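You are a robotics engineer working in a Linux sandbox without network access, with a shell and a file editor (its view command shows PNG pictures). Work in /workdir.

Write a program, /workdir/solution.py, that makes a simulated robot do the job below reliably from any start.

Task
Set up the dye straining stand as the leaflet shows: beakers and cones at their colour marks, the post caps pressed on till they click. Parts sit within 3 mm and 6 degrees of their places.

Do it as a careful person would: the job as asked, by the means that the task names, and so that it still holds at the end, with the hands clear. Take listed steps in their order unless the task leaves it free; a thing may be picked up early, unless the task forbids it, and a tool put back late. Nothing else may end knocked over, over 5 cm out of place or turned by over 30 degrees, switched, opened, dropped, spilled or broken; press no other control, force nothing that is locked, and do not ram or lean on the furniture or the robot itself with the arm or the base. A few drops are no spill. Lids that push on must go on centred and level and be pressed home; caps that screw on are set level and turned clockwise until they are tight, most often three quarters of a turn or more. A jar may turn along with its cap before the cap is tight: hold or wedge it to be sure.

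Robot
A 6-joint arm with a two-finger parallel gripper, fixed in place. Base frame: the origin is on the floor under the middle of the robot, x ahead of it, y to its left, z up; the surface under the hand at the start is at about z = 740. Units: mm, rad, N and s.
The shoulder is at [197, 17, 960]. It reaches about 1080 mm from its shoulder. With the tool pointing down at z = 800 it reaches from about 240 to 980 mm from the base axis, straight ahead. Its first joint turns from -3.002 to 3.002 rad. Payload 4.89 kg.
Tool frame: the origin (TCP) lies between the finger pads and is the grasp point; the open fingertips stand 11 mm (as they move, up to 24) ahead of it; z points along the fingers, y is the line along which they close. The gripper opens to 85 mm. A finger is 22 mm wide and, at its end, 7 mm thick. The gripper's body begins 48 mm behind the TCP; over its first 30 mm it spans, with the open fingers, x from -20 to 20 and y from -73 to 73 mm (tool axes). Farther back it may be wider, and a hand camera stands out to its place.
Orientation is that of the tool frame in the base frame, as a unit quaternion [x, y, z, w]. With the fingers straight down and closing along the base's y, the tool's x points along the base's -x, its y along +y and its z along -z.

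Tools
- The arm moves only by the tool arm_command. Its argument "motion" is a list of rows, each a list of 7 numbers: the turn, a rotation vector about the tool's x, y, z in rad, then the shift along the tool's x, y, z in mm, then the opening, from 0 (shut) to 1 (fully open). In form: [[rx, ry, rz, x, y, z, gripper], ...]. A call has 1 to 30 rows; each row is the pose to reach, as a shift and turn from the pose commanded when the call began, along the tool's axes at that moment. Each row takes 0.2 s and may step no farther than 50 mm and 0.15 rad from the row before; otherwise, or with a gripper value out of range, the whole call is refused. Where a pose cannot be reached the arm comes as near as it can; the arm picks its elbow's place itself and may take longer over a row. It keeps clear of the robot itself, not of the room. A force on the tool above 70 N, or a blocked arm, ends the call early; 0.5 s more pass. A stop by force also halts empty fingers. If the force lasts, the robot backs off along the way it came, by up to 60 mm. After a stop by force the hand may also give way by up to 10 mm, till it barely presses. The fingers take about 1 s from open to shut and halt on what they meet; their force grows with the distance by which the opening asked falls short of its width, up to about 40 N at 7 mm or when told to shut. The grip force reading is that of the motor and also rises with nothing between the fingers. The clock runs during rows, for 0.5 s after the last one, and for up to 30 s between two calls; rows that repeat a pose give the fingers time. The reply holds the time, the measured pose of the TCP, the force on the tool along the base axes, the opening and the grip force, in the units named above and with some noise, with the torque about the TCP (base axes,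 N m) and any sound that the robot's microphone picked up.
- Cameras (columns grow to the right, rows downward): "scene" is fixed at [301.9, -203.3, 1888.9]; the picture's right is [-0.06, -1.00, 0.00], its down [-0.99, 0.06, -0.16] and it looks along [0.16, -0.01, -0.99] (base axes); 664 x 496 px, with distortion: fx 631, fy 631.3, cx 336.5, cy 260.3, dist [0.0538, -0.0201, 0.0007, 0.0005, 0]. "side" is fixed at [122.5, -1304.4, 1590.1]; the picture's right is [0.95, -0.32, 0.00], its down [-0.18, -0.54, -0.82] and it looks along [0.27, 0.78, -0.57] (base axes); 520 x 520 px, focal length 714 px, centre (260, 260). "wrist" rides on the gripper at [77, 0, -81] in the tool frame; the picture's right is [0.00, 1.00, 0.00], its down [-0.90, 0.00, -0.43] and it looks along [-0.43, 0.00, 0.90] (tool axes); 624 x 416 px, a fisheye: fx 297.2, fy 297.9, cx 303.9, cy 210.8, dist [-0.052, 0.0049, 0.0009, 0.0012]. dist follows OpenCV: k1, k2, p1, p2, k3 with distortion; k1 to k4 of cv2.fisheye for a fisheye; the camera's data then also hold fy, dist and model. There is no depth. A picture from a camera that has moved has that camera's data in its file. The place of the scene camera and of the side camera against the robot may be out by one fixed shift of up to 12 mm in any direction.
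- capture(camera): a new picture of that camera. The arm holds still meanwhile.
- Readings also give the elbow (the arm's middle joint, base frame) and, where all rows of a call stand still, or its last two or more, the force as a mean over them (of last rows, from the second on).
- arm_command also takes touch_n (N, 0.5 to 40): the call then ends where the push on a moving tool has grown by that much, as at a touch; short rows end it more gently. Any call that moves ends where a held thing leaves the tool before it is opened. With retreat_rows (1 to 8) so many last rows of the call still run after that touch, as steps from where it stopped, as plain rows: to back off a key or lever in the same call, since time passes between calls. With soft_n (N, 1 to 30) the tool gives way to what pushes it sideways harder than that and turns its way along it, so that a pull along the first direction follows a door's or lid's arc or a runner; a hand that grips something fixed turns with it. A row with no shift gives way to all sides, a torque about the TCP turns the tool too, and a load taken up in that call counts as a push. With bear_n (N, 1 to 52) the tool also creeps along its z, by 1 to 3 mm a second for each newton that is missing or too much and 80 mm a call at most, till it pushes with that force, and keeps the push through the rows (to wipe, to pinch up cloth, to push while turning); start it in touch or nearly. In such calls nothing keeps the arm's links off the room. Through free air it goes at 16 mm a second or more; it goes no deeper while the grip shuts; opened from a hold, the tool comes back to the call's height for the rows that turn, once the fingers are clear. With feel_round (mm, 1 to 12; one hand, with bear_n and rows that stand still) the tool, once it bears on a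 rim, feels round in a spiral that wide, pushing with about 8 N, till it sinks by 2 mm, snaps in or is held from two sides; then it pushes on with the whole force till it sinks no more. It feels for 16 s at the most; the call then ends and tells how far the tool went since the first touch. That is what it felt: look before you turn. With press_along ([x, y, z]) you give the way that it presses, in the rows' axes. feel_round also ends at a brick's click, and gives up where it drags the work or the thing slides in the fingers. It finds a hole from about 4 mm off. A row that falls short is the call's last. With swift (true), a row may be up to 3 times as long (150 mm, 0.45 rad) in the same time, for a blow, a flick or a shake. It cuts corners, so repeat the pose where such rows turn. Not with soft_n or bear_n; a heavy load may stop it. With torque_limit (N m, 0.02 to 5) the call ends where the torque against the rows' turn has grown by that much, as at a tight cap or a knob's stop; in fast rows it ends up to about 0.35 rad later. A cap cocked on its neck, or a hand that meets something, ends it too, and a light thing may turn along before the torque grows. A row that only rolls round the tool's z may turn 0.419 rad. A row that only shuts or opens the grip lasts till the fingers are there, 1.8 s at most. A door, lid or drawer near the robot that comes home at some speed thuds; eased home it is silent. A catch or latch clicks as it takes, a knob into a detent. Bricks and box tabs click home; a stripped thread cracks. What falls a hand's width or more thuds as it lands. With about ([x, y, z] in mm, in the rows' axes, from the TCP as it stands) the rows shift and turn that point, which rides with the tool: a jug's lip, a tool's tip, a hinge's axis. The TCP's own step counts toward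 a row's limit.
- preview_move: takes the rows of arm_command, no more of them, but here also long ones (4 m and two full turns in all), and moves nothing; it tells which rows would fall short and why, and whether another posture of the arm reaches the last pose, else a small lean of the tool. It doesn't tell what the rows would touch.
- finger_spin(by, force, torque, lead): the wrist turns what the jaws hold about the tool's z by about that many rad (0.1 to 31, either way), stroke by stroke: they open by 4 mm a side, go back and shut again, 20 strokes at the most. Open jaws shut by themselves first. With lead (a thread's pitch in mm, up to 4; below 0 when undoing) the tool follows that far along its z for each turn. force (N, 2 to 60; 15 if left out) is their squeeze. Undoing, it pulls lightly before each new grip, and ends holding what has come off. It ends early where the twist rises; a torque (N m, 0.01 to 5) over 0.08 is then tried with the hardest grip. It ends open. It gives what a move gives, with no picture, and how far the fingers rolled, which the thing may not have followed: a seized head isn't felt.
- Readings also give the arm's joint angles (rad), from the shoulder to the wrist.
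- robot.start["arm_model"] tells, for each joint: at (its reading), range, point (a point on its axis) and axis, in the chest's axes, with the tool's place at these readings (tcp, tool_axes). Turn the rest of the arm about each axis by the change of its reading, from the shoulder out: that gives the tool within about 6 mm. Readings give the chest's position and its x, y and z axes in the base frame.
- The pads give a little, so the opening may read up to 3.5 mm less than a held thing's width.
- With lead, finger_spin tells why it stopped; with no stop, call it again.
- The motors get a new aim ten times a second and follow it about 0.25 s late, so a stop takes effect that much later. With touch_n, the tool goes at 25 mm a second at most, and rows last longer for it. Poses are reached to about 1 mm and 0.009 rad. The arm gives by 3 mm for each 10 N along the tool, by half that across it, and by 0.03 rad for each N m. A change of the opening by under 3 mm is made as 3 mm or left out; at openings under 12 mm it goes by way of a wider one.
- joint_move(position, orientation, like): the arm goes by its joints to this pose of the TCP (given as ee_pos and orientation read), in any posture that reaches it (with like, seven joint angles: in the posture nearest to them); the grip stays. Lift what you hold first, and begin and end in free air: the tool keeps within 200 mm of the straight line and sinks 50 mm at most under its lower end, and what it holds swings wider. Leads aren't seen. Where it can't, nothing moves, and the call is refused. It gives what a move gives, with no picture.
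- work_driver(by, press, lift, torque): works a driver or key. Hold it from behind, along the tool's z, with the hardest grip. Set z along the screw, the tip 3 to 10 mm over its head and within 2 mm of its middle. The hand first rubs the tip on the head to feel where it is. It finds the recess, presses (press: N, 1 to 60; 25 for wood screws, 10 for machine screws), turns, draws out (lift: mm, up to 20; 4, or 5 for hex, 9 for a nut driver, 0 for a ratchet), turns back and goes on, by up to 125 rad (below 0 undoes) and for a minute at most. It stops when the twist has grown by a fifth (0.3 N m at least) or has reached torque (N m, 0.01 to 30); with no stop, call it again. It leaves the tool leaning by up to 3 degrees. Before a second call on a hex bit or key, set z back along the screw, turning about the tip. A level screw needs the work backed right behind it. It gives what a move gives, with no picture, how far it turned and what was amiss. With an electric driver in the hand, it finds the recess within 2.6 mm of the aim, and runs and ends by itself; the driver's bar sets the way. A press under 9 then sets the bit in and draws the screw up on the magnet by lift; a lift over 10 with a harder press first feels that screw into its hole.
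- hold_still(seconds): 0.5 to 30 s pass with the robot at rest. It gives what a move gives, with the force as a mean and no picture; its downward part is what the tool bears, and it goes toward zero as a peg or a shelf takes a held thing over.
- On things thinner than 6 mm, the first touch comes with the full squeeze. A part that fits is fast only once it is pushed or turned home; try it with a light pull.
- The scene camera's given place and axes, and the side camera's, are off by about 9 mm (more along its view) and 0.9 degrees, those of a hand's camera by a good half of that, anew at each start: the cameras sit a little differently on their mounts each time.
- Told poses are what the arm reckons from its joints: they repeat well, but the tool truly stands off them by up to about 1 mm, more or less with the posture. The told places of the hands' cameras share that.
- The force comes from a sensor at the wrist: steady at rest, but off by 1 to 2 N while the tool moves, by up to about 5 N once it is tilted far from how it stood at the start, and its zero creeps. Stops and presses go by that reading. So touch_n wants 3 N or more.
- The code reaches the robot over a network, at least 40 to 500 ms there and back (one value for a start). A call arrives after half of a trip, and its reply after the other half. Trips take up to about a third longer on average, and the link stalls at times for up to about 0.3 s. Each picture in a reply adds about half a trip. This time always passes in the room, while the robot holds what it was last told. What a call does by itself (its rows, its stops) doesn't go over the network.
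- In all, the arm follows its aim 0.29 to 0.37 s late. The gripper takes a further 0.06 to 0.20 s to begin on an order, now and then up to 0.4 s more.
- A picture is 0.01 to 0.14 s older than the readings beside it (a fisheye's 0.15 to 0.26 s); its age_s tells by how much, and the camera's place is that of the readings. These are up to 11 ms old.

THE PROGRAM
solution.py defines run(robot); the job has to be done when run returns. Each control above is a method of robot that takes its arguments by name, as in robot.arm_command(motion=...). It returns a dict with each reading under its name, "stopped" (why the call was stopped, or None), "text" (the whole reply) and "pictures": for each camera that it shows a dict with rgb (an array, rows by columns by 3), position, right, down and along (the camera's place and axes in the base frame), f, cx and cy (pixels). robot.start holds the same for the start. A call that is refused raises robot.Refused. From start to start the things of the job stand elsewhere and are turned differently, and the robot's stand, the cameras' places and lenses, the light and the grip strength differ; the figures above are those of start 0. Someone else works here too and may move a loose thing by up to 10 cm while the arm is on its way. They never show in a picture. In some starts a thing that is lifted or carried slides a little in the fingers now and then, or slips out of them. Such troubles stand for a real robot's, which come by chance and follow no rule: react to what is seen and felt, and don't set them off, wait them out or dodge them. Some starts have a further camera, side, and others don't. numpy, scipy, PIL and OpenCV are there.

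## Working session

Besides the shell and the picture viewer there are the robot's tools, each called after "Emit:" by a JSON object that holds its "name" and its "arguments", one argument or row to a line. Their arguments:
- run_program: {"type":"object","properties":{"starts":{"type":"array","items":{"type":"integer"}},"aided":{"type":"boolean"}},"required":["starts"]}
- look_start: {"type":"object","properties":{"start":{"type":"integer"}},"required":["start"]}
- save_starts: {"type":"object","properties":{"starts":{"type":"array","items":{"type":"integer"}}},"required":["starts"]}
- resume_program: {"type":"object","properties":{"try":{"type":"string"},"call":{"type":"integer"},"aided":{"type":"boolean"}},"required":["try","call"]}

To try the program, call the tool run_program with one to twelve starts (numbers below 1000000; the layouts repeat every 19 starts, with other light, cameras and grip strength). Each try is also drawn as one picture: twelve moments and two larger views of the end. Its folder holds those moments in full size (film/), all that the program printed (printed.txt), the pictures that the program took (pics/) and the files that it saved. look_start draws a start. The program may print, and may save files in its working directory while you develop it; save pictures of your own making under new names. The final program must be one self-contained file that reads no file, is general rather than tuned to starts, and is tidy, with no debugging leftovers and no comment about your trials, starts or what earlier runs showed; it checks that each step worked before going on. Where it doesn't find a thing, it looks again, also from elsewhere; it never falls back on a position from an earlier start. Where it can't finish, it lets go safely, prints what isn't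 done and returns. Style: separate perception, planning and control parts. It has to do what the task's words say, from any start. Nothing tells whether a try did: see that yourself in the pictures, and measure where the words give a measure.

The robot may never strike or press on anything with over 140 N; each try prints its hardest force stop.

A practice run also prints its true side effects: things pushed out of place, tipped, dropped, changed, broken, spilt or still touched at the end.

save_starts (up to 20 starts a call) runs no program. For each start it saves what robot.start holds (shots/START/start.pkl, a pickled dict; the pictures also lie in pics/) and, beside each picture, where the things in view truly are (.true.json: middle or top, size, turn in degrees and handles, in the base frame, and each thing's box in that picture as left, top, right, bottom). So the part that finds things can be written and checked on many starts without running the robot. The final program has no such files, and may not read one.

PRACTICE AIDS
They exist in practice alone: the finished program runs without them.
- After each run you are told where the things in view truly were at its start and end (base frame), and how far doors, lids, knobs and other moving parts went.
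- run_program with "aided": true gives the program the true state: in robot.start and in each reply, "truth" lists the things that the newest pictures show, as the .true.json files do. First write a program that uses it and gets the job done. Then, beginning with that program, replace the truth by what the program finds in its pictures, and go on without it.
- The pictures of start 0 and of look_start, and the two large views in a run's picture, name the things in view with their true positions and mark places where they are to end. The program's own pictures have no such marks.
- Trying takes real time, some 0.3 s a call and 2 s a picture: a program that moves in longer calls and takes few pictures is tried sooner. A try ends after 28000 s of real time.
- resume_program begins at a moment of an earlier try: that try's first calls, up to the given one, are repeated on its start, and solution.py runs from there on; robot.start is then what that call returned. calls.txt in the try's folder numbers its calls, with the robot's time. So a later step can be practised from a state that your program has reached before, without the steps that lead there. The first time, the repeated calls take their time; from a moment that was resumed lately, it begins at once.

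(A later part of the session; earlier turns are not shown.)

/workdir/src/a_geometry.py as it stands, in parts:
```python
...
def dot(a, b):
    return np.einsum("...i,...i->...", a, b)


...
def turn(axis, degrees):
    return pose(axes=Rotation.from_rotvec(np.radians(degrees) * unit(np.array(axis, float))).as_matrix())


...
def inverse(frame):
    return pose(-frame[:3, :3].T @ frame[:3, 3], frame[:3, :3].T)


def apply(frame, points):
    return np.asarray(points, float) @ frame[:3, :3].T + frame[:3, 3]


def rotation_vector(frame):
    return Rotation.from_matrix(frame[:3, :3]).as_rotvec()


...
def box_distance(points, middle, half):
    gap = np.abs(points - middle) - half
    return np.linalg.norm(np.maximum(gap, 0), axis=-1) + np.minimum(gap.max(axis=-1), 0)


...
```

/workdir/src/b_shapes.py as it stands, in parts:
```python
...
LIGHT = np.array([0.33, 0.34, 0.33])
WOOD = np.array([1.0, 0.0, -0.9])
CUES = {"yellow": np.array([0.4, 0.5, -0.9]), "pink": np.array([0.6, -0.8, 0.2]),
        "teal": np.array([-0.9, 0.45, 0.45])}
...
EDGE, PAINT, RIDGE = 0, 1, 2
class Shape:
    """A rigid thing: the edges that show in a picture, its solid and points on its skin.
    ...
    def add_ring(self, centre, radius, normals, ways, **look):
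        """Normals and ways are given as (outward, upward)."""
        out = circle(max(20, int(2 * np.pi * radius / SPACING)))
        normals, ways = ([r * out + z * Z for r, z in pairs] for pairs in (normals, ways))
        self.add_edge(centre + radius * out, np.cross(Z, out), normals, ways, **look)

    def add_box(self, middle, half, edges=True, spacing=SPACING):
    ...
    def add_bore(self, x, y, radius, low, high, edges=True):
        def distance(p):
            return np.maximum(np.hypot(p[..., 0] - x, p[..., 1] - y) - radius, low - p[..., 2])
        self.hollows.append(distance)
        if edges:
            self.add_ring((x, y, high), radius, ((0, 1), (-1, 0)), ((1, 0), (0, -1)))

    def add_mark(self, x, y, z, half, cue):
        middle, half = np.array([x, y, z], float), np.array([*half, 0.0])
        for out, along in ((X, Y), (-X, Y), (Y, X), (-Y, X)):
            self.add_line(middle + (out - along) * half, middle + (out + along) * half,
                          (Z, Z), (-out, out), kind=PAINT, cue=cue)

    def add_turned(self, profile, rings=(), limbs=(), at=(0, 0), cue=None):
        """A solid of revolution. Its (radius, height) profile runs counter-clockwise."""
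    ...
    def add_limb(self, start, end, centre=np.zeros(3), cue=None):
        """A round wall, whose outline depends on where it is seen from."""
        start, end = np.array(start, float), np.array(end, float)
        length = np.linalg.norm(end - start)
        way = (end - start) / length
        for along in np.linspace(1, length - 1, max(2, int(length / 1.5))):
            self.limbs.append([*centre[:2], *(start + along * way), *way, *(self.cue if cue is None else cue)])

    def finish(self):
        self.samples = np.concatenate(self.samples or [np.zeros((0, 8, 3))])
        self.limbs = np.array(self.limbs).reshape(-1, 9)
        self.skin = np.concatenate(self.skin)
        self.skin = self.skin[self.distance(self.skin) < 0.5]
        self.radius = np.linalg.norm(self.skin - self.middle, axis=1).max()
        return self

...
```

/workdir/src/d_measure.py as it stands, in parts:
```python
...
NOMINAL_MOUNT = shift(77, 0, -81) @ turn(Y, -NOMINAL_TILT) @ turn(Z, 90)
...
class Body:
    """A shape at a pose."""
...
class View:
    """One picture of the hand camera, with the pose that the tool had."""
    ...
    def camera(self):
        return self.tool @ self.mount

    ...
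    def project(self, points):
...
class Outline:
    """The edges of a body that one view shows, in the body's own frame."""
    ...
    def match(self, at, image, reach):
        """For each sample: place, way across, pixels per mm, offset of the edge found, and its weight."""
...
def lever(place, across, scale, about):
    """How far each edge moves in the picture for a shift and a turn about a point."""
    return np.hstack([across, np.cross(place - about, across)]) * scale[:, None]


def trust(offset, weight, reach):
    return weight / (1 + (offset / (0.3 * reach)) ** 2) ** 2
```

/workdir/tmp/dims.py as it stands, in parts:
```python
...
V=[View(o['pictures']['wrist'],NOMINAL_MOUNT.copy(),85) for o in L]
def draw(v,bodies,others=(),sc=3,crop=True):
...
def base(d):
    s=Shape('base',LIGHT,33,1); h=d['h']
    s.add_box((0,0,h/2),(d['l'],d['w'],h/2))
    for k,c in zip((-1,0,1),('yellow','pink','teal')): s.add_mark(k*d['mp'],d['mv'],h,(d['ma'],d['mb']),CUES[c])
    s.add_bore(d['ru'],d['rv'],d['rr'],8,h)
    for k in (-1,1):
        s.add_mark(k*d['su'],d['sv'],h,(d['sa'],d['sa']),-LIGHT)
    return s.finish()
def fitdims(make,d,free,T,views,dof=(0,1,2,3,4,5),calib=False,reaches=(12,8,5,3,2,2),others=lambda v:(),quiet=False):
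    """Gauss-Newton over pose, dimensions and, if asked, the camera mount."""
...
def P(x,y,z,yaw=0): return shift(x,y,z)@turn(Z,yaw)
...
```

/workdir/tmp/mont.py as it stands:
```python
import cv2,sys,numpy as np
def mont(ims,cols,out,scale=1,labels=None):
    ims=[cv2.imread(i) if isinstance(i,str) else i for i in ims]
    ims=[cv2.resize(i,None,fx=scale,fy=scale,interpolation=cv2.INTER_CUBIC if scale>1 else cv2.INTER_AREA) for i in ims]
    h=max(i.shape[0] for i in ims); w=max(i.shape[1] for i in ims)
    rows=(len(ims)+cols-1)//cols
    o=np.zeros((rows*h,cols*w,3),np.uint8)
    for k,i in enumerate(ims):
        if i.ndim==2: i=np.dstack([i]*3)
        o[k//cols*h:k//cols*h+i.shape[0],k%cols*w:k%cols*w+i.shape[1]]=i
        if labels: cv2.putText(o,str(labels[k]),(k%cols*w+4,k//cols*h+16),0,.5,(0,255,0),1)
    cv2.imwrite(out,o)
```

View /workdir/tmp/a.png

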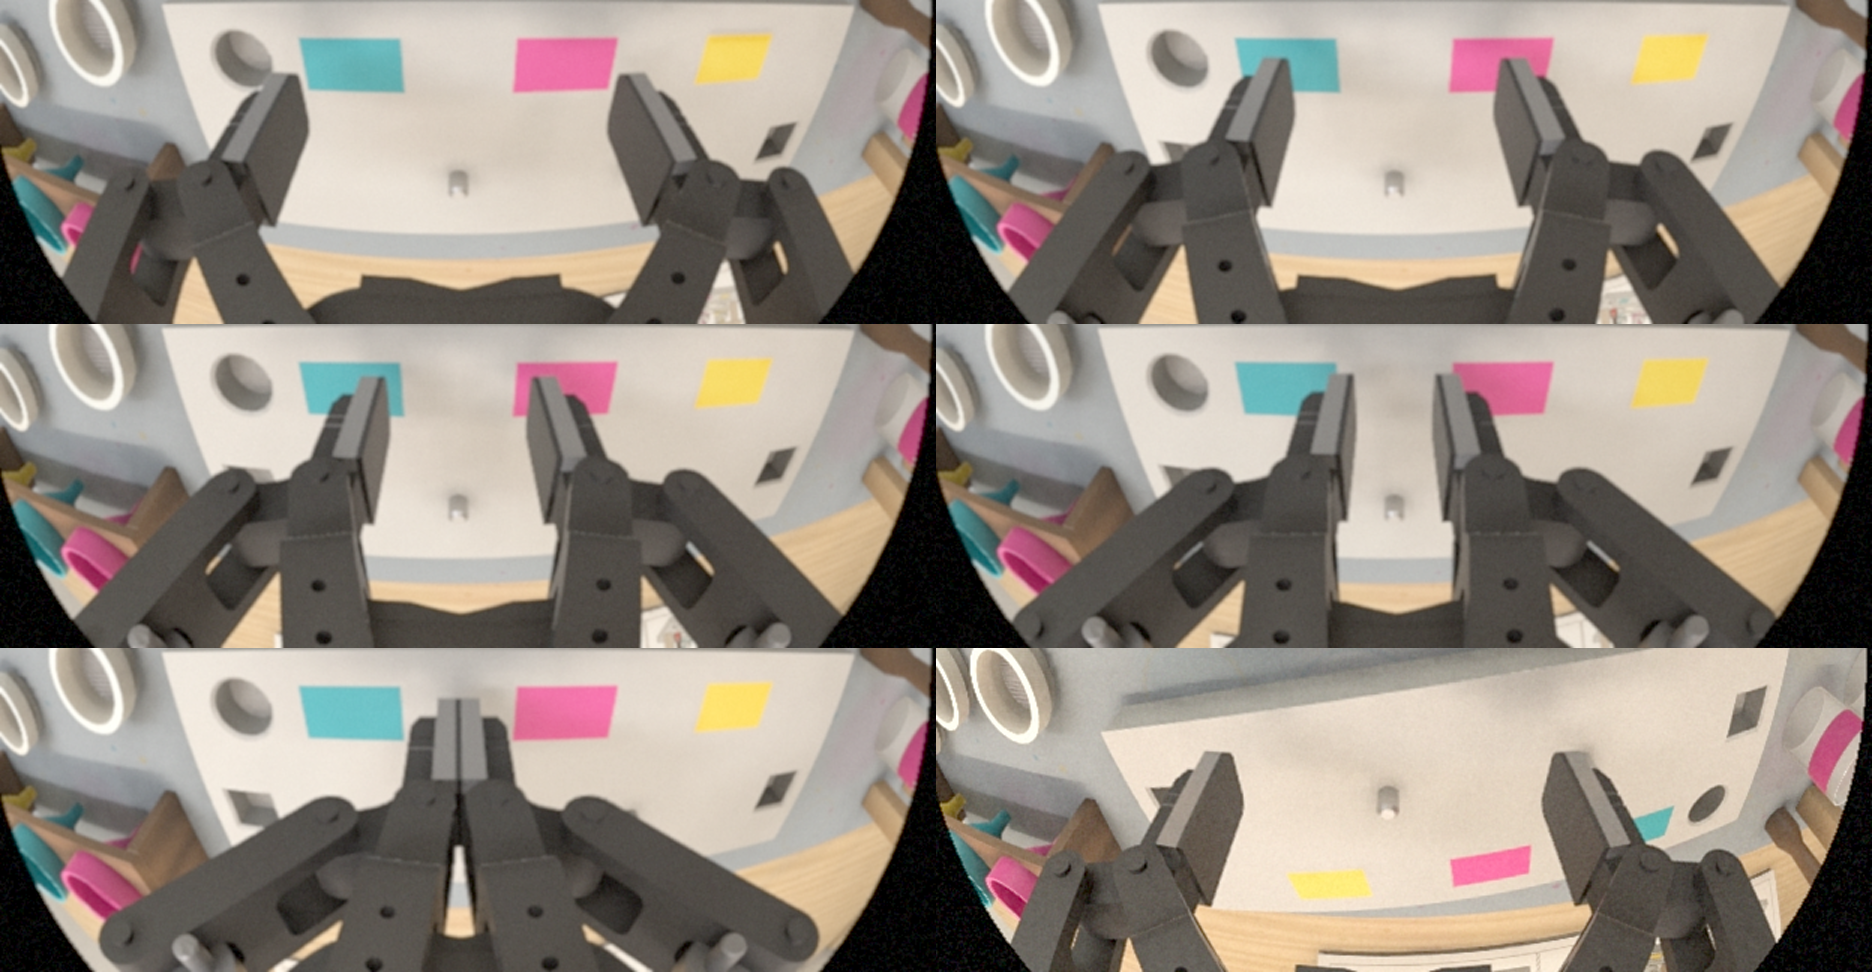

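View /workdir/tmp/b.png

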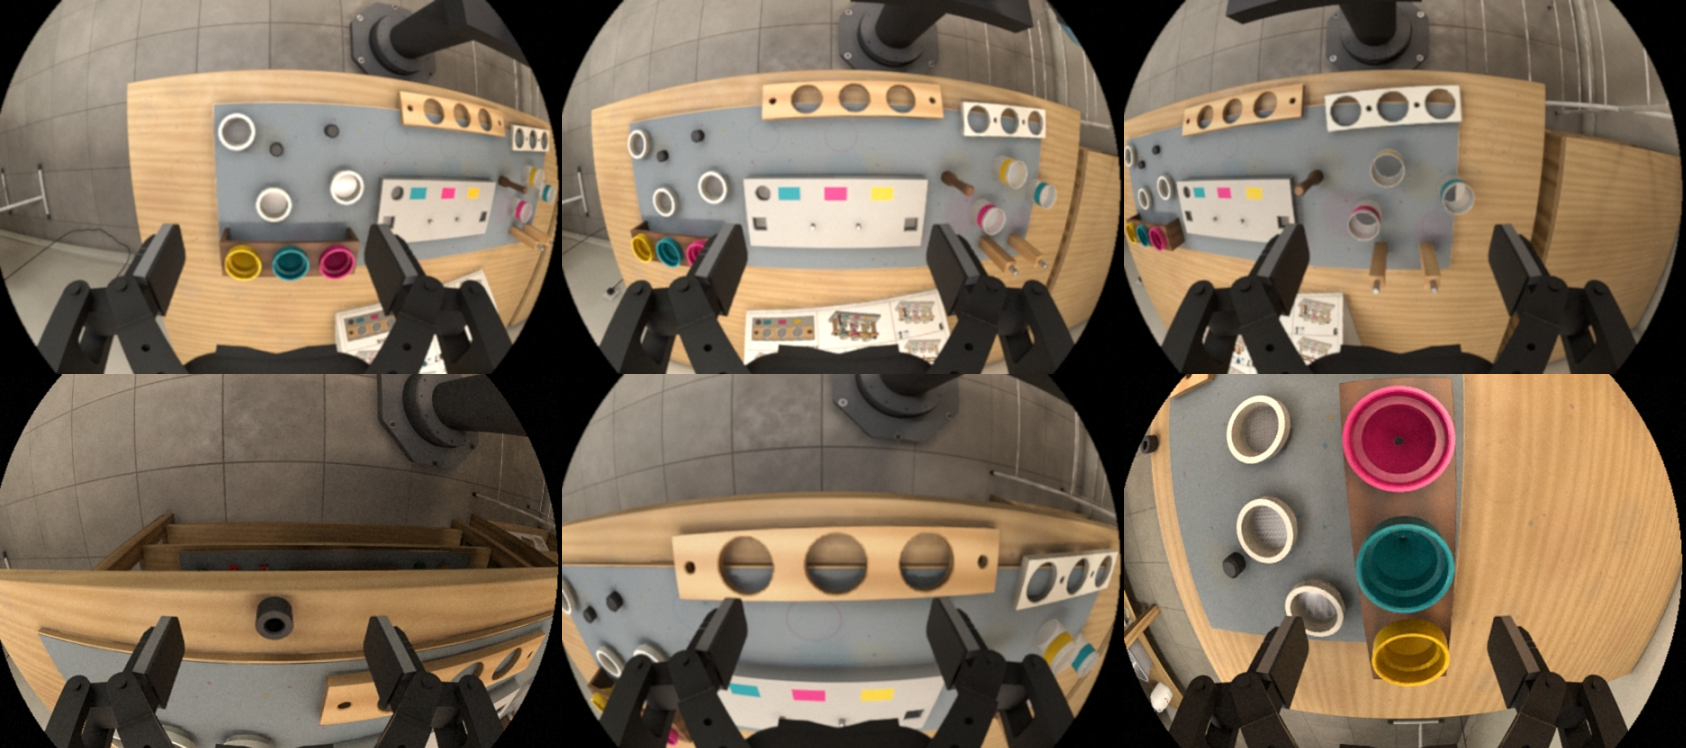

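```bash
cd /workdir; cat > tmp/dims2.py <<'E'
import sys; sys.path.insert(0,'/workdir/tmp')
import dims; from dims import *
sets={}
def load(path):
    L=pickle.load(open(path,'rb')); return [View(o['pic'],NOMINAL_MOUNT.copy(),o['opening']) for o in L]
V0=list(dims.V); V8=load('/workdir/runs/005_start8/log.pkl'); V10=load('/workdir/runs/005_start10/log.pkl')
db=dict(h=22,l=150,w=60,mp=74,mv=-36,ma=18,mb=11,ru=118,rv=-36.5,rr=12.6,su=128,sv=17,sa=11.4)
def pads(d):
    s=Shape('pads',-LIGHT,40,1); s.outlined=True; s.outlined_by_light=False
    for k in (-1,1): s.add_box((0,k*(d['g']+d['t']/2),d['tip']-d['len']/2),(d['hw'],d['t']/2,d['len']/2),spacing=1.5)
    s.finish(); s.middle=np.zeros(3); s.radius=70
    return s
def linkage(v):
    s=Shape('hand',-LIGHT,0); w=v.opening/2; tip=11+np.sqrt(57**2-(w-6)**2)-43.8
    for k in (-1,1):
        s.add_box((0,k*(w+22),tip-37-25),(19,22,25),edges=False); s.add_box((0,k*(w+11),tip-22),(8,4,16),edges=False)
    s.finish(); return Body(s,v.tool)
def fingers(v):
    w=v.opening/2; tip=11+np.sqrt(57**2-(w-6)**2)-43.8
    return [linkage(v),Body(pads(dict(g=w,t=7,tip=tip,len=37.5,hw=11)),v.tool)]
if __name__=='__main__':
  out={}
  for name,VV,T,idx in ((0,V0,P(483,-240,749,-90),(0,1,2,3,4,5,6,8,9,10,12,14,15)),(8,V8,P(532,-378,749,100),range(0,10)),(10,V10,P(530,-240,749,-90),range(0,10))):
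    dims.V[:]=VV; vs=[VV[k] for k in idx]
    _,T=fitdims(base,db,[],T,vs,calib=True,reaches=(16,12,8,5),others=fingers,quiet=True)
    d,T=fitdims(base,db,[k for k in db if k!='h'],T,vs,calib=True,reaches=(4,3,2,2),others=fingers)
    print(' mount',VV[0].mount[:3,3],np.degrees(rotation_vector(inverse(NOMINAL_MOUNT)@VV[0].mount)))
    out[name]=(VV[0].mount,T)
    if name:
      for k in range(3,10):
        _,T1=fitdims(base,d,[],T,[VV[k]],reaches=(3,2),others=fingers,quiet=True); print('   view',k,apply(T1,(0,0,22))-apply(T,(0,0,22)),np.degrees(rotation_vector(T1@inverse(T))))
      for k in range(9,13):
        v=VV[k]; w=v.opening/2; tip=11+np.sqrt(57**2-(w-6)**2)-43.8
        dd,T1=fitdims(pads,dict(g=w,t=7,tip=tip,len=37.5,hw=11),['g','t'],v.tool,[v],dof=(0,1,2),reaches=(6,4,3,2),others=lambda v:[linkage(v)],quiet=True)
        print('   pads',v.opening,(inverse(v.tool)@T1)[:3,3],np.array(list(dd.values())))
        if k==9: im=draw(v,[Body(pads(dd),T1)],[linkage(v)])
  cv2.imwrite('/workdir/tmp/a.png',im)
  pickle.dump(out,open('/workdir/tmp/cal.pkl','wb'))
E
time python3 tmp/dims2.py
```

```text
base pos [ 483.29 -238.96  749.52] yaw -89.79 tilt 0.08 rms 0.20 sup 0.95 {'h': 22.0, 'l': 150.09, 'w': 59.93, 'mp': 73.96, 'mv': -35.73, 'ma': 17.87, 'mb': 10.87, 'ru': 117.86, 'rv': -36.57, 'rr': 12.53, 'su': 127.71, 'sv': 17.14, 'sa': 11.35}
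 mount [ 82.13  -1.83 -79.12] [-0.11  0.44  0.18]
base pos [ 532.6  -377.84  749.05] yaw 99.68 tilt 0.10 rms 0.19 sup 0.98 {'h': 22.0, 'l': 150.03, 'w': 59.85, 'mp': 74.11, 'mv': -36.18, 'ma': 17.89, 'mb': 10.87, 'ru': 117.2, 'rv': -35.44, 'rr': 12.69, 'su': 127.03, 'sv': 18.31, 'sa': 11.49}
 mount [ 76.98   0.34 -79.37] [ 0.18 -0.02  0.01]
   view 3 [-0.39 -0.03 -0.09] [ 0.02 -0.11 -0.01]
   view 4 [ 0.08 -0.04 -0.04] [ 0.06 -0.08  0.02]
   view 5 [ 0.07 -0.05  0.08] [-0.    0.06  0.01]
   view 6 [ 0.05 -0.06 -0.13] [-0.01  0.09 -0.08]
   view 7 [-0.04 -0.03 -0.  ] [ 0.03 -0.04 -0.01]
   view 8 [-0.   -0.01 -0.02] [0.02 0.01 0.03]
   view 9 [-0.18  0.37  0.28] [-0.03  0.    0.02]
   pads 85.1 [-0.39  0.4   0.62] [43.03  6.57 10.94 37.5  11.  ]
   pads 58.5 [-0.79  0.37  1.25] [29.57  6.66 19.24 37.5  11.  ]
   pads 40.3 [-1.49  0.33 -1.  ] [20.27  7.12 22.42 37.5  11.  ]
   pads 22.4 [-1.33  0.34 -0.86] [11.43  6.69 23.96 37.5  11.  ]
base pos [ 530.   -240.53  748.11] yaw -90.01 tilt 0.06 rms 0.20 sup 0.98 {'h': 22.0, 'l': 150.3, 'w': 60.06, 'mp': 74.15, 'mv': -35.96, 'ma': 17.78, 'mb': 10.75, 'ru': 117.23, 'rv': -36.2, 'rr': 12.53, 'su': 127.28, 'sv': 17.49, 'sa': 11.44}
 mount [ 70.3   -0.38 -84.35] [-0.2   0.08 -0.12]
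   view 3 [-0.26  0.02  0.07] [-0.   -0.21  0.03]
   view 4 [0.03 0.06 0.05] [ 0.1  -0.18  0.03]
   view 5 [ 0.16 -0.06 -0.28] [-0.01  0.03  0.01]
   view 6 [ 0.06 -0.06 -0.18] [ 0.15  0.1  -0.05]
   view 7 [-0.09 -0.06 -0.1 ] [-0.08 -0.11  0.02]
   view 8 [0.05 0.01 0.03] [-0.08  0.15  0.01]
   view 9 [-0.09  0.38  0.22] [0.01 0.02 0.03]
   pads 85.2 [-0.74  0.43 -0.31] [42.77  7.4  10.9  37.5  11.  ]
   pads 58.5 [-0.79  0.4  -0.11] [29.29  6.15 19.24 37.5  11.  ]
   pads 40.5 [0.96 0.29 0.72] [19.5   6.25 22.39 37.5  11.  ]
   pads 22.5 [0.4  0.37 0.3 ] [10.93  6.27 23.96 37.5  11.  ]
real	0m10.970s
user	0m12.630s
sys	0m0.267s
```

View /workdir/tmp/a.png

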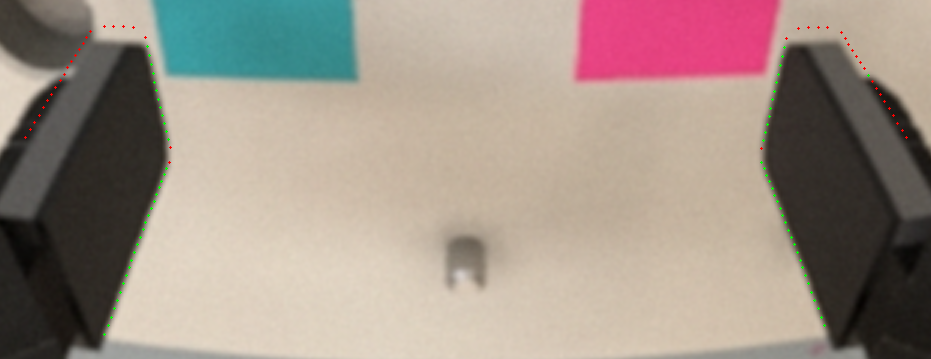

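```bash
cd /workdir; cat > tmp/dims3.py <<'E'
import sys; sys.path.insert(0,'/workdir/tmp')
from dims2 import *
cal=pickle.load(open('/workdir/tmp/cal.pkl','rb'))
for name,VV,idx in ((0,V0,(0,1,2,3,4,5,6,8,9,10,12,14,15)),(8,V8,range(0,10)),(10,V10,range(0,10))):
    for v in VV: v.mount=cal[name][0]
    T=cal[name][1]; b=Body(base(db),T); A=[];r=[];W=[];C=[];K=[]
    for k in idx:
        v=VV[k]; o=Outline(b,v,fingers(v)); pl,ac,s,off,w=o.match(T,v.image,2)
        px=v.project(pl); st=v.project(pl+ac/s[:,None])-px; g=st/dot(st,st)[:,None]; q=(px-v.centre)/300
        R=v.tool[:3,:3]; l=lever(pl,ac,s,v.camera[:3,3])
        A.append(np.column_stack([g,dot(g,q),np.ones(len(g)),lever(pl,ac,s,T[:3,3]),l[:,:3]@R,l[:,3:]@R])); r.append(off); W.append(trust(off,w,3)); C.append(o.cue); K.append(o.kind)
    A=np.vstack(A);r=np.concatenate(r);W=np.concatenate(W);C=np.vstack(C)
    cues=[LIGHT,*CUES.values()]
    M=[np.all(np.isclose(C,c),1) for c in cues]; use=np.any(M,0)
    B=np.hstack([A[:,:4]]+[A[:,:4]*m[:,None] for m in M[1:]]+[A[:,4:]])[use]
    x=np.linalg.lstsq(B*np.sqrt(W[use])[:,None],r[use]*np.sqrt(W[use]),rcond=None)[0]
    print(name,'[du dv radial bias]: light',x[:4],'+y',x[4:8],'+p',x[8:12],'+t',x[12:16],'rms',np.sqrt(np.average((r[use]-B@x)**2,weights=W[use])).round(3))
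E
python3 tmp/dims3.py
cat > tmp/dims4.py <<'E'
import sys; sys.path.insert(0,'/workdir/tmp')
from dims2 import *
cal=pickle.load(open('/workdir/tmp/cal.pkl','rb'))
for name,VV in ((0,V0),(8,V8),(10,V10)):
    for v in VV: v.mount=cal[name][0]
def plate(d,cue=LIGHT):
    s=Shape('plate',cue,12); s.add_box((0,0,6),(d['l'],d['w'],6))
    for k in (-1,0,1): s.add_bore(k*d['p'],0,d['r'],-9,12)
    for k in (-1,1): s.add_bore(k*d['q'],0,d['s'],-9,12)
    return s.finish()
def sieve(d):
    s=Shape('sieve',LIGHT,21); s.add_turned([(0,0),(d['k'],0),(d['k'],d['z']),(d['R'],d['z']),(d['R'],21),(d['r'],21),(d['r'],2),(0,2)],rings=(4,5)); return s.finish()
def cone(d,c='teal'):
    s=Shape('cone',CUES[c],69); s.outlined=True
    s.add_turned([(2,0),(4,0),(4,15),(22,45),(22,d['z']),(d['R'],d['z']),(d['R'],69),(d['r'],69),(d['r'],d['zl']),(d['q'],d['zl']),(d['q'],45),(2,16)],rings=(5,6,7,9),limbs=(5,)); return s.finish()
def beaker(d,c='pink'):
    s=Shape('beaker',CUES[c],58); s.translucent=True
    s.add_turned([(0,0),(24,0),(24,58),(22,58),(22,2),(0,2)])
    s.add_ring((0,0,d['lo']),d['R'],((1,0),(1,0)),((0,1),(0,-1)),kind=PAINT); s.add_ring((0,0,d['hi']),d['R'],((1,0),(1,0)),((0,-1),(0,1)),kind=PAINT)
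    s.add_ring((0,0,d['zr']),d['r'],((0,1),(0,1)),((1,0),(1,0)),kind=RIDGE); s.add_limb((d['R'],d['lo']),(d['R'],d['hi']))
    return s.finish()
def post(d):
    s=Shape('post',WOOD,134); s.outlined=True; s.add_box((0,0,d['h']/2),(d['a'],d['a'],d['h']/2))
    s.add_turned([(0,d['h']-1),(d['r'],d['h']-1),(d['r'],133),(d['r']-1,134),(0,134)],limbs=(1,),cue=-WOOD); return s.finish()
def cap(d):
    s=Shape('cap',-LIGHT,18); s.outlined=True; s.outlined_by_light=False
    s.add_turned([(d['b'],0),(d['R'],0),(d['R'],d['z']),(d['r'],18),(0,18),(0,13),(d['b'],13)],rings=(0,1,2,3),limbs=(1,)); return s.finish()
def pestle(d):
    s=Shape('pestle',-LIGHT,92); s.outlined=True; s.outlined_by_light=False
    s.add_turned([(0,0),(d['r0'],0),(d['r1'],d['z1']),(d['r2'],d['z2']),(d['r3'],d['z3']),(d['r4'],d['z4']),(d['r5'],92),(0,92)],rings=(1,2,5),limbs=(2,3,4)); return s.finish()
if __name__=='__main__':
  ims=[]
  def go(make,d,T,vs,free=None,dof=(0,1,2,3,4,5),show=1):
    d,T=fitdims(make,d,list(d) if free is None else free,T,vs,dof=dof,others=fingers,reaches=(9,6,4,3,2,2))
    for v in vs[:show]:
        im=draw(v,[Body(make(d),T)],fingers(v)); s=min(1,440/max(im.shape[:2])); ims.append(cv2.resize(im,None,fx=s,fy=s,interpolation=cv2.INTER_AREA))
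  dp=dict(l=106,w=29,p=74,r=25,q=37,s=4.5); dr=dict(l=145,w=29,p=74,r=24,q=128,s=5.5)
  go(plate,dp,P(377,-16,749,-93),V8[14:17],show=0); go(plate,dp,P(358,82,749,94),V10[14:17],show=0)
  go(lambda d:plate(d,WOOD*.7),dr,P(391,-391,749,-90),V8[17:20],show=0)
  ds=dict(k=23,z=9,R=28,r=22); go(sieve,ds,P(397,-628,748.1),V10[23:26],['R','r']); go(sieve,ds,P(439,-538,749.5),[V0[k] for k in (13,14,15,4)],['R','r'],show=0)
  dc=dict(z=50,R=28,r=24.5,zl=58,q=20); go(cone,dc,P(595,-545,754),V10[26:29],show=2); go(cone,dc,P(549,-544,755),[V0[13],V0[14]],show=0)
  dk=dict(lo=28,hi=46,R=24.2,zr=57.5,r=23.3); go(beaker,dk,P(450,-54,749.5),[V0[k] for k in (3,12,2,9,10)],dof=(0,1),show=2); go(beaker,dk,P(535,38,748.1),V10[29:32],dof=(0,1),show=0)
  dq=dict(h=110,a=11,r=4.5); go(post,dq,P(551,61,749.5),[V0[k] for k in (9,12,8,10)],dof=(0,1,5)); go(post,dq,P(600,60,748.1),V10[35:38],dof=(0,1,5))
  da=dict(b=5,R=11,z=15,r=8); go(cap,da,P(395,-480,748.1),V10[20:23],['R','z','r'],dof=(0,1)); go(cap,da,P(307,-574,758)@turn(X,180),V8[20:23],['b','R'],dof=(0,1),show=2)
  de=dict(r0=9,r1=12,z1=5,r2=11,z2=22,r3=6.5,z3=36,r4=8,z4=88,r5=5); go(pestle,de,P(559,-40,749.5),[V0[k] for k in (12,9,2,8)],dof=(0,1))
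  mont(ims,4,'/workdir/tmp/a.png')
E
python3 tmp/dims4.py
```

```text
0 [du dv radial bias]: light [-0.44 -0.01  0.07 -0.02] +y [-0.05  0.23  0.28  0.14] +p [-0.08  0.27  0.24  0.11] +t [0.05 0.3  0.22 0.22] rms 0.207
8 [du dv radial bias]: light [ 0.24  0.01 -0.05  0.04] +y [-0.    0.16  0.39  0.02] +p [0.02 0.2  0.33 0.07] +t [-0.03  0.21  0.31  0.18] rms 0.214
10 [du dv radial bias]: light [-0.08 -0.32  0.07 -0.09] +y [-0.03  0.17  0.28  0.29] +p [-0.04  0.18  0.16  0.28] +t [-0.02  0.21  0.25  0.43] rms 0.208
plate pos [377.79 -16.14 748.36] yaw -92.66 tilt 0.36 rms 0.28 sup 0.96 {'l': 106.28, 'w': 29.04, 'p': 73.85, 'r': 24.75, 'q': 36.98, 's': 4.5}
plate pos [357.93  81.33 747.36] yaw 94.31 tilt 0.37 rms 0.26 sup 0.97 {'l': 106.49, 'w': 29.16, 'p': 74.0, 'r': 24.65, 'q': 37.0, 's': 4.33}
plate pos [ 391.76 -391.11  748.61] yaw -89.55 tilt 0.04 rms 0.23 sup 0.98 {'l': 145.52, 'w': 29.01, 'p': 73.69, 'r': 24.3, 'q': 127.81, 's': 5.44}
sieve pos [ 397.45 -628.42  748.11] yaw -0.00 tilt 0.12 rms 0.27 sup 0.98 {'k': 23.0, 'z': 9.0, 'R': 28.21, 'r': 22.8}
sieve pos [ 439.58 -537.14  749.97] yaw 0.00 tilt 0.06 rms 0.21 sup 1.00 {'k': 23.0, 'z': 9.0, 'R': 28.11, 'r': 22.81}
cone pos [ 595.07 -545.55  754.08] yaw 0.00 tilt 0.20 rms 0.29 sup 0.89 {'z': 52.86, 'R': 28.27, 'r': 25.19, 'zl': 55.53, 'q': 20.21}
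cone pos [ 550.33 -543.89  755.89] yaw 0.00 tilt 0.62 rms 0.25 sup 0.83 {'z': 52.4, 'R': 28.12, 'r': 24.92, 'zl': 54.61, 'q': 20.49}
beaker pos [450.53 -52.96 749.5 ] yaw 0.00 tilt 0.00 rms 0.22 sup 0.84 {'lo': 30.24, 'hi': 49.7, 'R': 24.07, 'zr': 58.0, 'r': 23.38}
beaker pos [535.09  37.12 748.1 ] yaw 0.00 tilt 0.00 rms 0.20 sup 0.79 {'lo': 32.59, 'hi': 50.48, 'R': 24.62, 'zr': 57.7, 'r': 23.52}
post pos [551.85  61.23 749.5 ] yaw -0.22 tilt 0.00 rms 0.25 sup 0.47 {'h': 110.62, 'a': 10.88, 'r': 4.83}
post pos [599.98  59.32 748.1 ] yaw -1.51 tilt 0.00 rms 0.24 sup 0.88 {'h': 109.93, 'a': 10.96, 'r': 4.72}
cap pos [ 395.28 -480.42  748.1 ] yaw 0.00 tilt 0.00 rms 0.26 sup 0.68 {'b': 5.0, 'R': 10.83, 'z': 15.05, 'r': 9.31}
cap pos [ 308.03 -574.91  758.  ] yaw 0.00 tilt 180.00 rms 0.26 sup 0.79 {'b': 4.76, 'R': 10.87, 'z': 15.0, 'r': 8.0}
pestle pos [559.37 -39.6  749.5 ] yaw 0.00 tilt 0.00 rms 0.18 sup 0.98 {'r0': 9.67, 'r1': 11.67, 'z1': 1.65, 'r2': 11.75, 'z2': 21.67, 'r3': 6.69, 'z3': 36.49, 'r4': 8.3, 'z4': 87.78, 'r5': 5.0}
```

View /workdir/tmp/a.png

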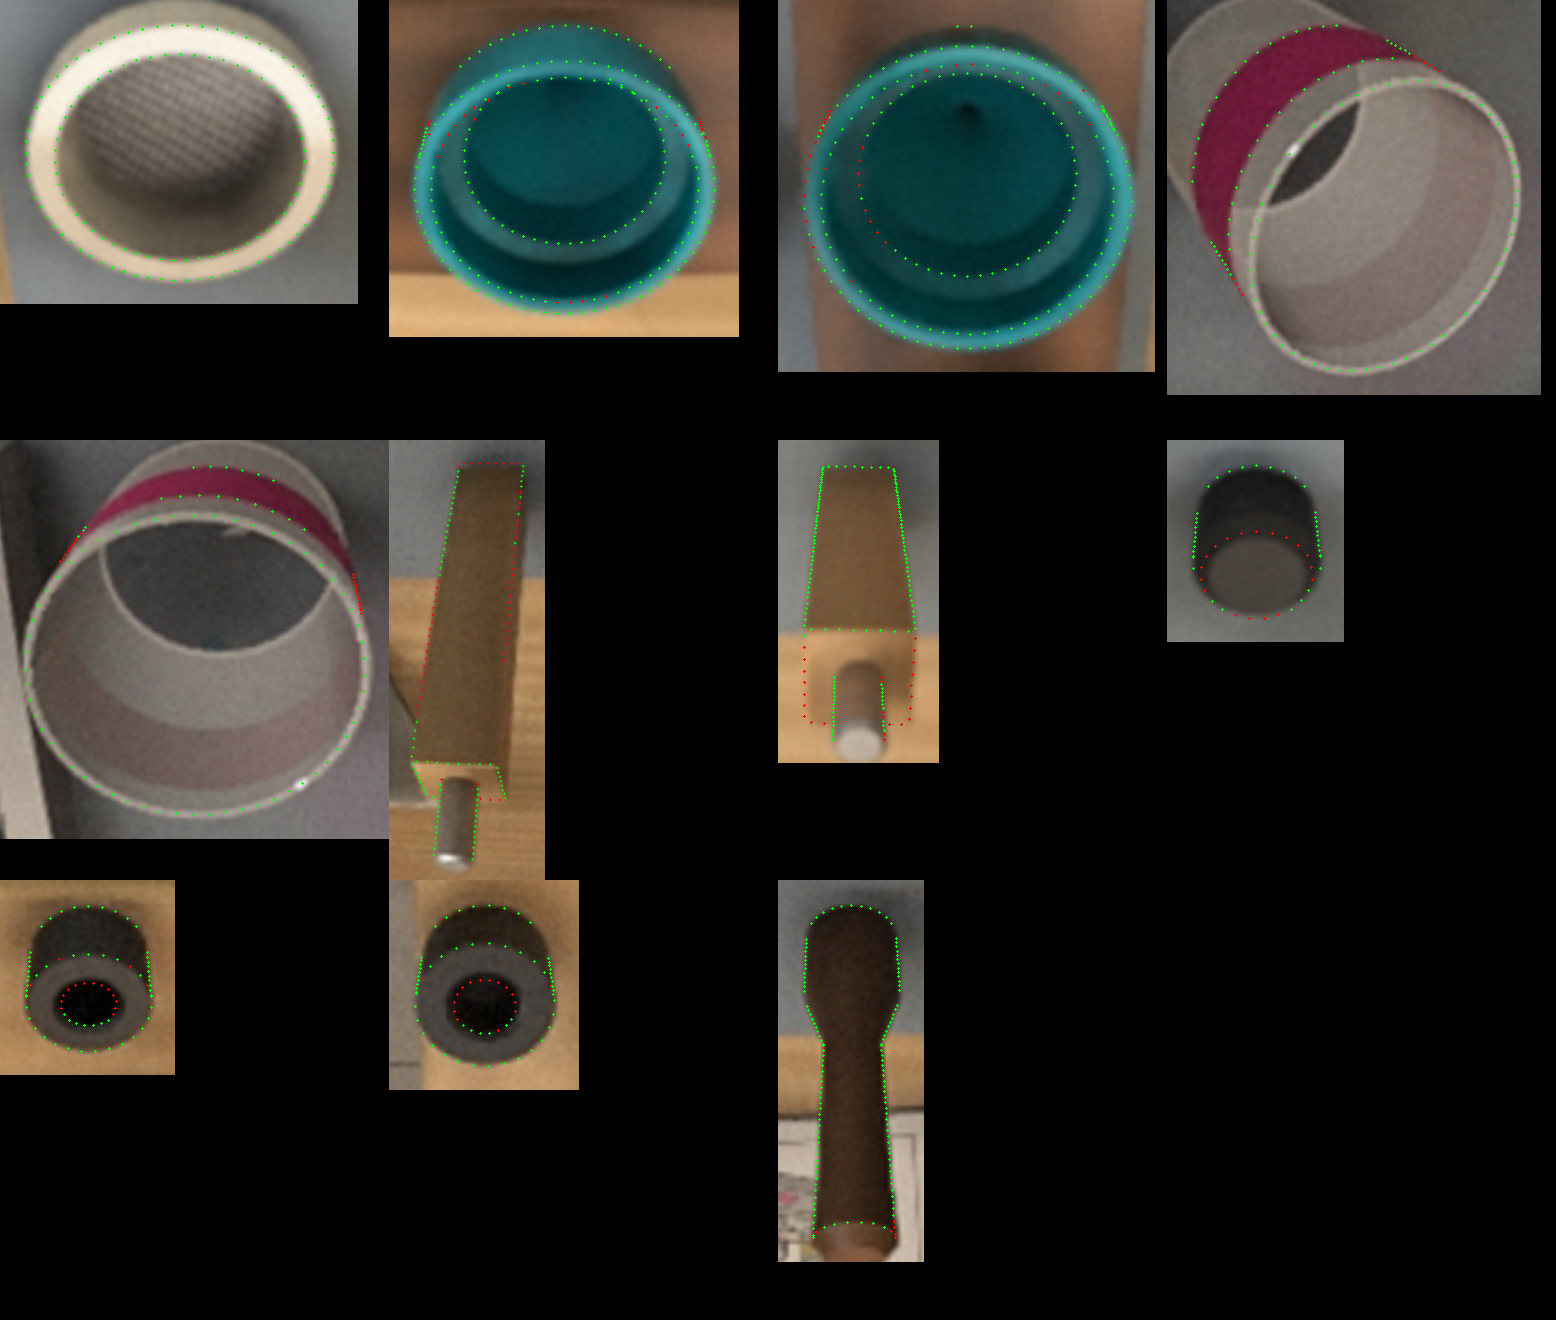

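```bash
cd /workdir; cat > tmp/dims5.py <<'E'
import sys; sys.path.insert(0,'/workdir/tmp')
from dims4 import *
ims=[]
def go(make,d,T,vs,free=None,dof=(0,1,2,3,4,5),show=1,reaches=(9,6,4,3,2,2)):
    d,T=fitdims(make,d,list(d) if free is None else free,T,vs,dof=dof,others=fingers,reaches=reaches)
    for v in vs[:show]:
        im=draw(v,[Body(make(d),T)],fingers(v)); s=min(1,600/max(im.shape[:2])); ims.append(cv2.resize(im,None,fx=s,fy=s,interpolation=cv2.INTER_AREA))
def mat(d):
    s=Shape('mat',-WOOD,9); s.outlined_by_light=False; s.add_mark(0,0,9,(d['l'],d['w']),-WOOD); s.solids.append(lambda p:box_distance(p,(0,0,4.5),(d['l'],d['w'],4.5))); s.skin=[np.array([[d['l'],d['w'],9]])]; return s.finish()
go(mat,dict(l=440,w=148),P(482,-248,739.1,-90),V10[:3],dof=(0,1,5),reaches=(16,12,8,8,8,6,4,3,2),show=0)
go(mat,dict(l=440,w=148),P(482,-398,740,-90),V8[:3],dof=(0,1,5),reaches=(16,12,8,8,8,6,4,3,2),show=0)
def rack(d):
    s=Shape('rack',-LIGHT,58); s.outlined=True; s.outlined_by_light=False
    s.add_mark(0,0,d['h'],(d['l'],d['w']),WOOD); s.add_box((0,0,d['h']-4),(d['l'],d['w'],4),edges=False)
    for k in(-1,1): s.add_box((k*(d['l']-5),0,d['h']/2),(5,d['w'],d['h']/2))
    return s.finish()
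go(rack,dict(l=120,w=30,h=58),P(549,-544,749.5,-90),[V0[k] for k in (14,13,0,18,4)],dof=(0,1,5))
def sv(d):
    s=sieve(d); s.samples=[s.samples]; s.limbs=[]; s.skin=[s.skin]
    s.add_ring((0,0,d['z']),28,((1,0),(1,0)),((0,1),(0,-1)),kind=PAINT,cue=LIGHT); return s.finish()
go(sv,dict(k=24.5,z=9,R=28.1,r=22.8),P(439.6,-537.1,749.9),[V0[k] for k in (16,15,4)],['z'],show=2)
def bs(d):
    s=Shape('b',LIGHT,33); s.add_box((0,0,11),(150,60,11),edges=False)
    for k in (-1,1):
        s.add_mark(k*128,18,22-d['ds'],(11.5,11.5),LIGHT); s.hollows.append(lambda p,k=k:box_distance(p,(k*128,18,30-d['ds']+0),(11.5,11.5,8))if 0 else box_distance(p,(k*128,18,22),(11.5,11.5,d['ds'])))
        s.add_turned([(0,20),(d['pr'],20),(d['pr'],32),(3,33),(0,33)],limbs=(1,),at=(k*d['pu'],d['pv']),cue=-LIGHT)
    s.add_bore(118,-36,12.5,22-d['dr'],22,edges=False); s.add_ring((118,-36,22-d['dr']),12.5,((0,1),(0,1)),((-1,0),(1,0)),kind=PAINT,cue=LIGHT)
    return s.finish()
for n,vs in ((0,[V0[k] for k in (4,3,2)]),(8,V8[3:10]),(10,V10[3:10])): go(bs,dict(ds=15,dr=13,pr=4,pu=37,pv=18),cal[n][1],vs,dof=(),show=int(n==0))
mont(ims,2,'/workdir/tmp/a.png')
E
python3 tmp/dims5.py
```

```text
mat pos [ 491.32 -241.69  739.1 ] yaw -87.39 tilt 0.00 rms 0.47 sup 0.22 {'l': 431.11, 'w': 153.08}
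mat pos [ 497.18 -393.97  740.  ] yaw -89.50 tilt 0.00 rms 0.19 sup 0.64 {'l': 431.75, 'w': 147.73}
rack pos [ 546.58 -543.87  749.5 ] yaw -89.62 tilt 0.00 rms 0.37 sup 0.20 {'l': 119.17, 'w': 29.8, 'h': 58.67}
sieve pos [ 439.57 -537.19  750.02] yaw 0.00 tilt 0.14 rms 0.13 sup 1.00 {'k': 24.5, 'z': 9.78, 'R': 28.1, 'r': 22.8}
b pos [ 483.29 -238.96  749.52] yaw -89.79 tilt 0.08 rms 0.23 sup 0.91 {'ds': 15.97, 'dr': 15.61, 'pr': 3.99, 'pu': 36.96, 'pv': 17.97}
b pos [ 532.6  -377.84  749.05] yaw 99.68 tilt 0.10 rms 0.26 sup 0.73 {'ds': 16.05, 'dr': 15.86, 'pr': 4.19, 'pu': 37.04, 'pv': 17.85}
b pos [ 530.   -240.53  748.11] yaw -90.01 tilt 0.06 rms 0.27 sup 0.76 {'ds': 15.6, 'dr': 15.72, 'pr': 4.29, 'pu': 37.09, 'pv': 17.97}
```

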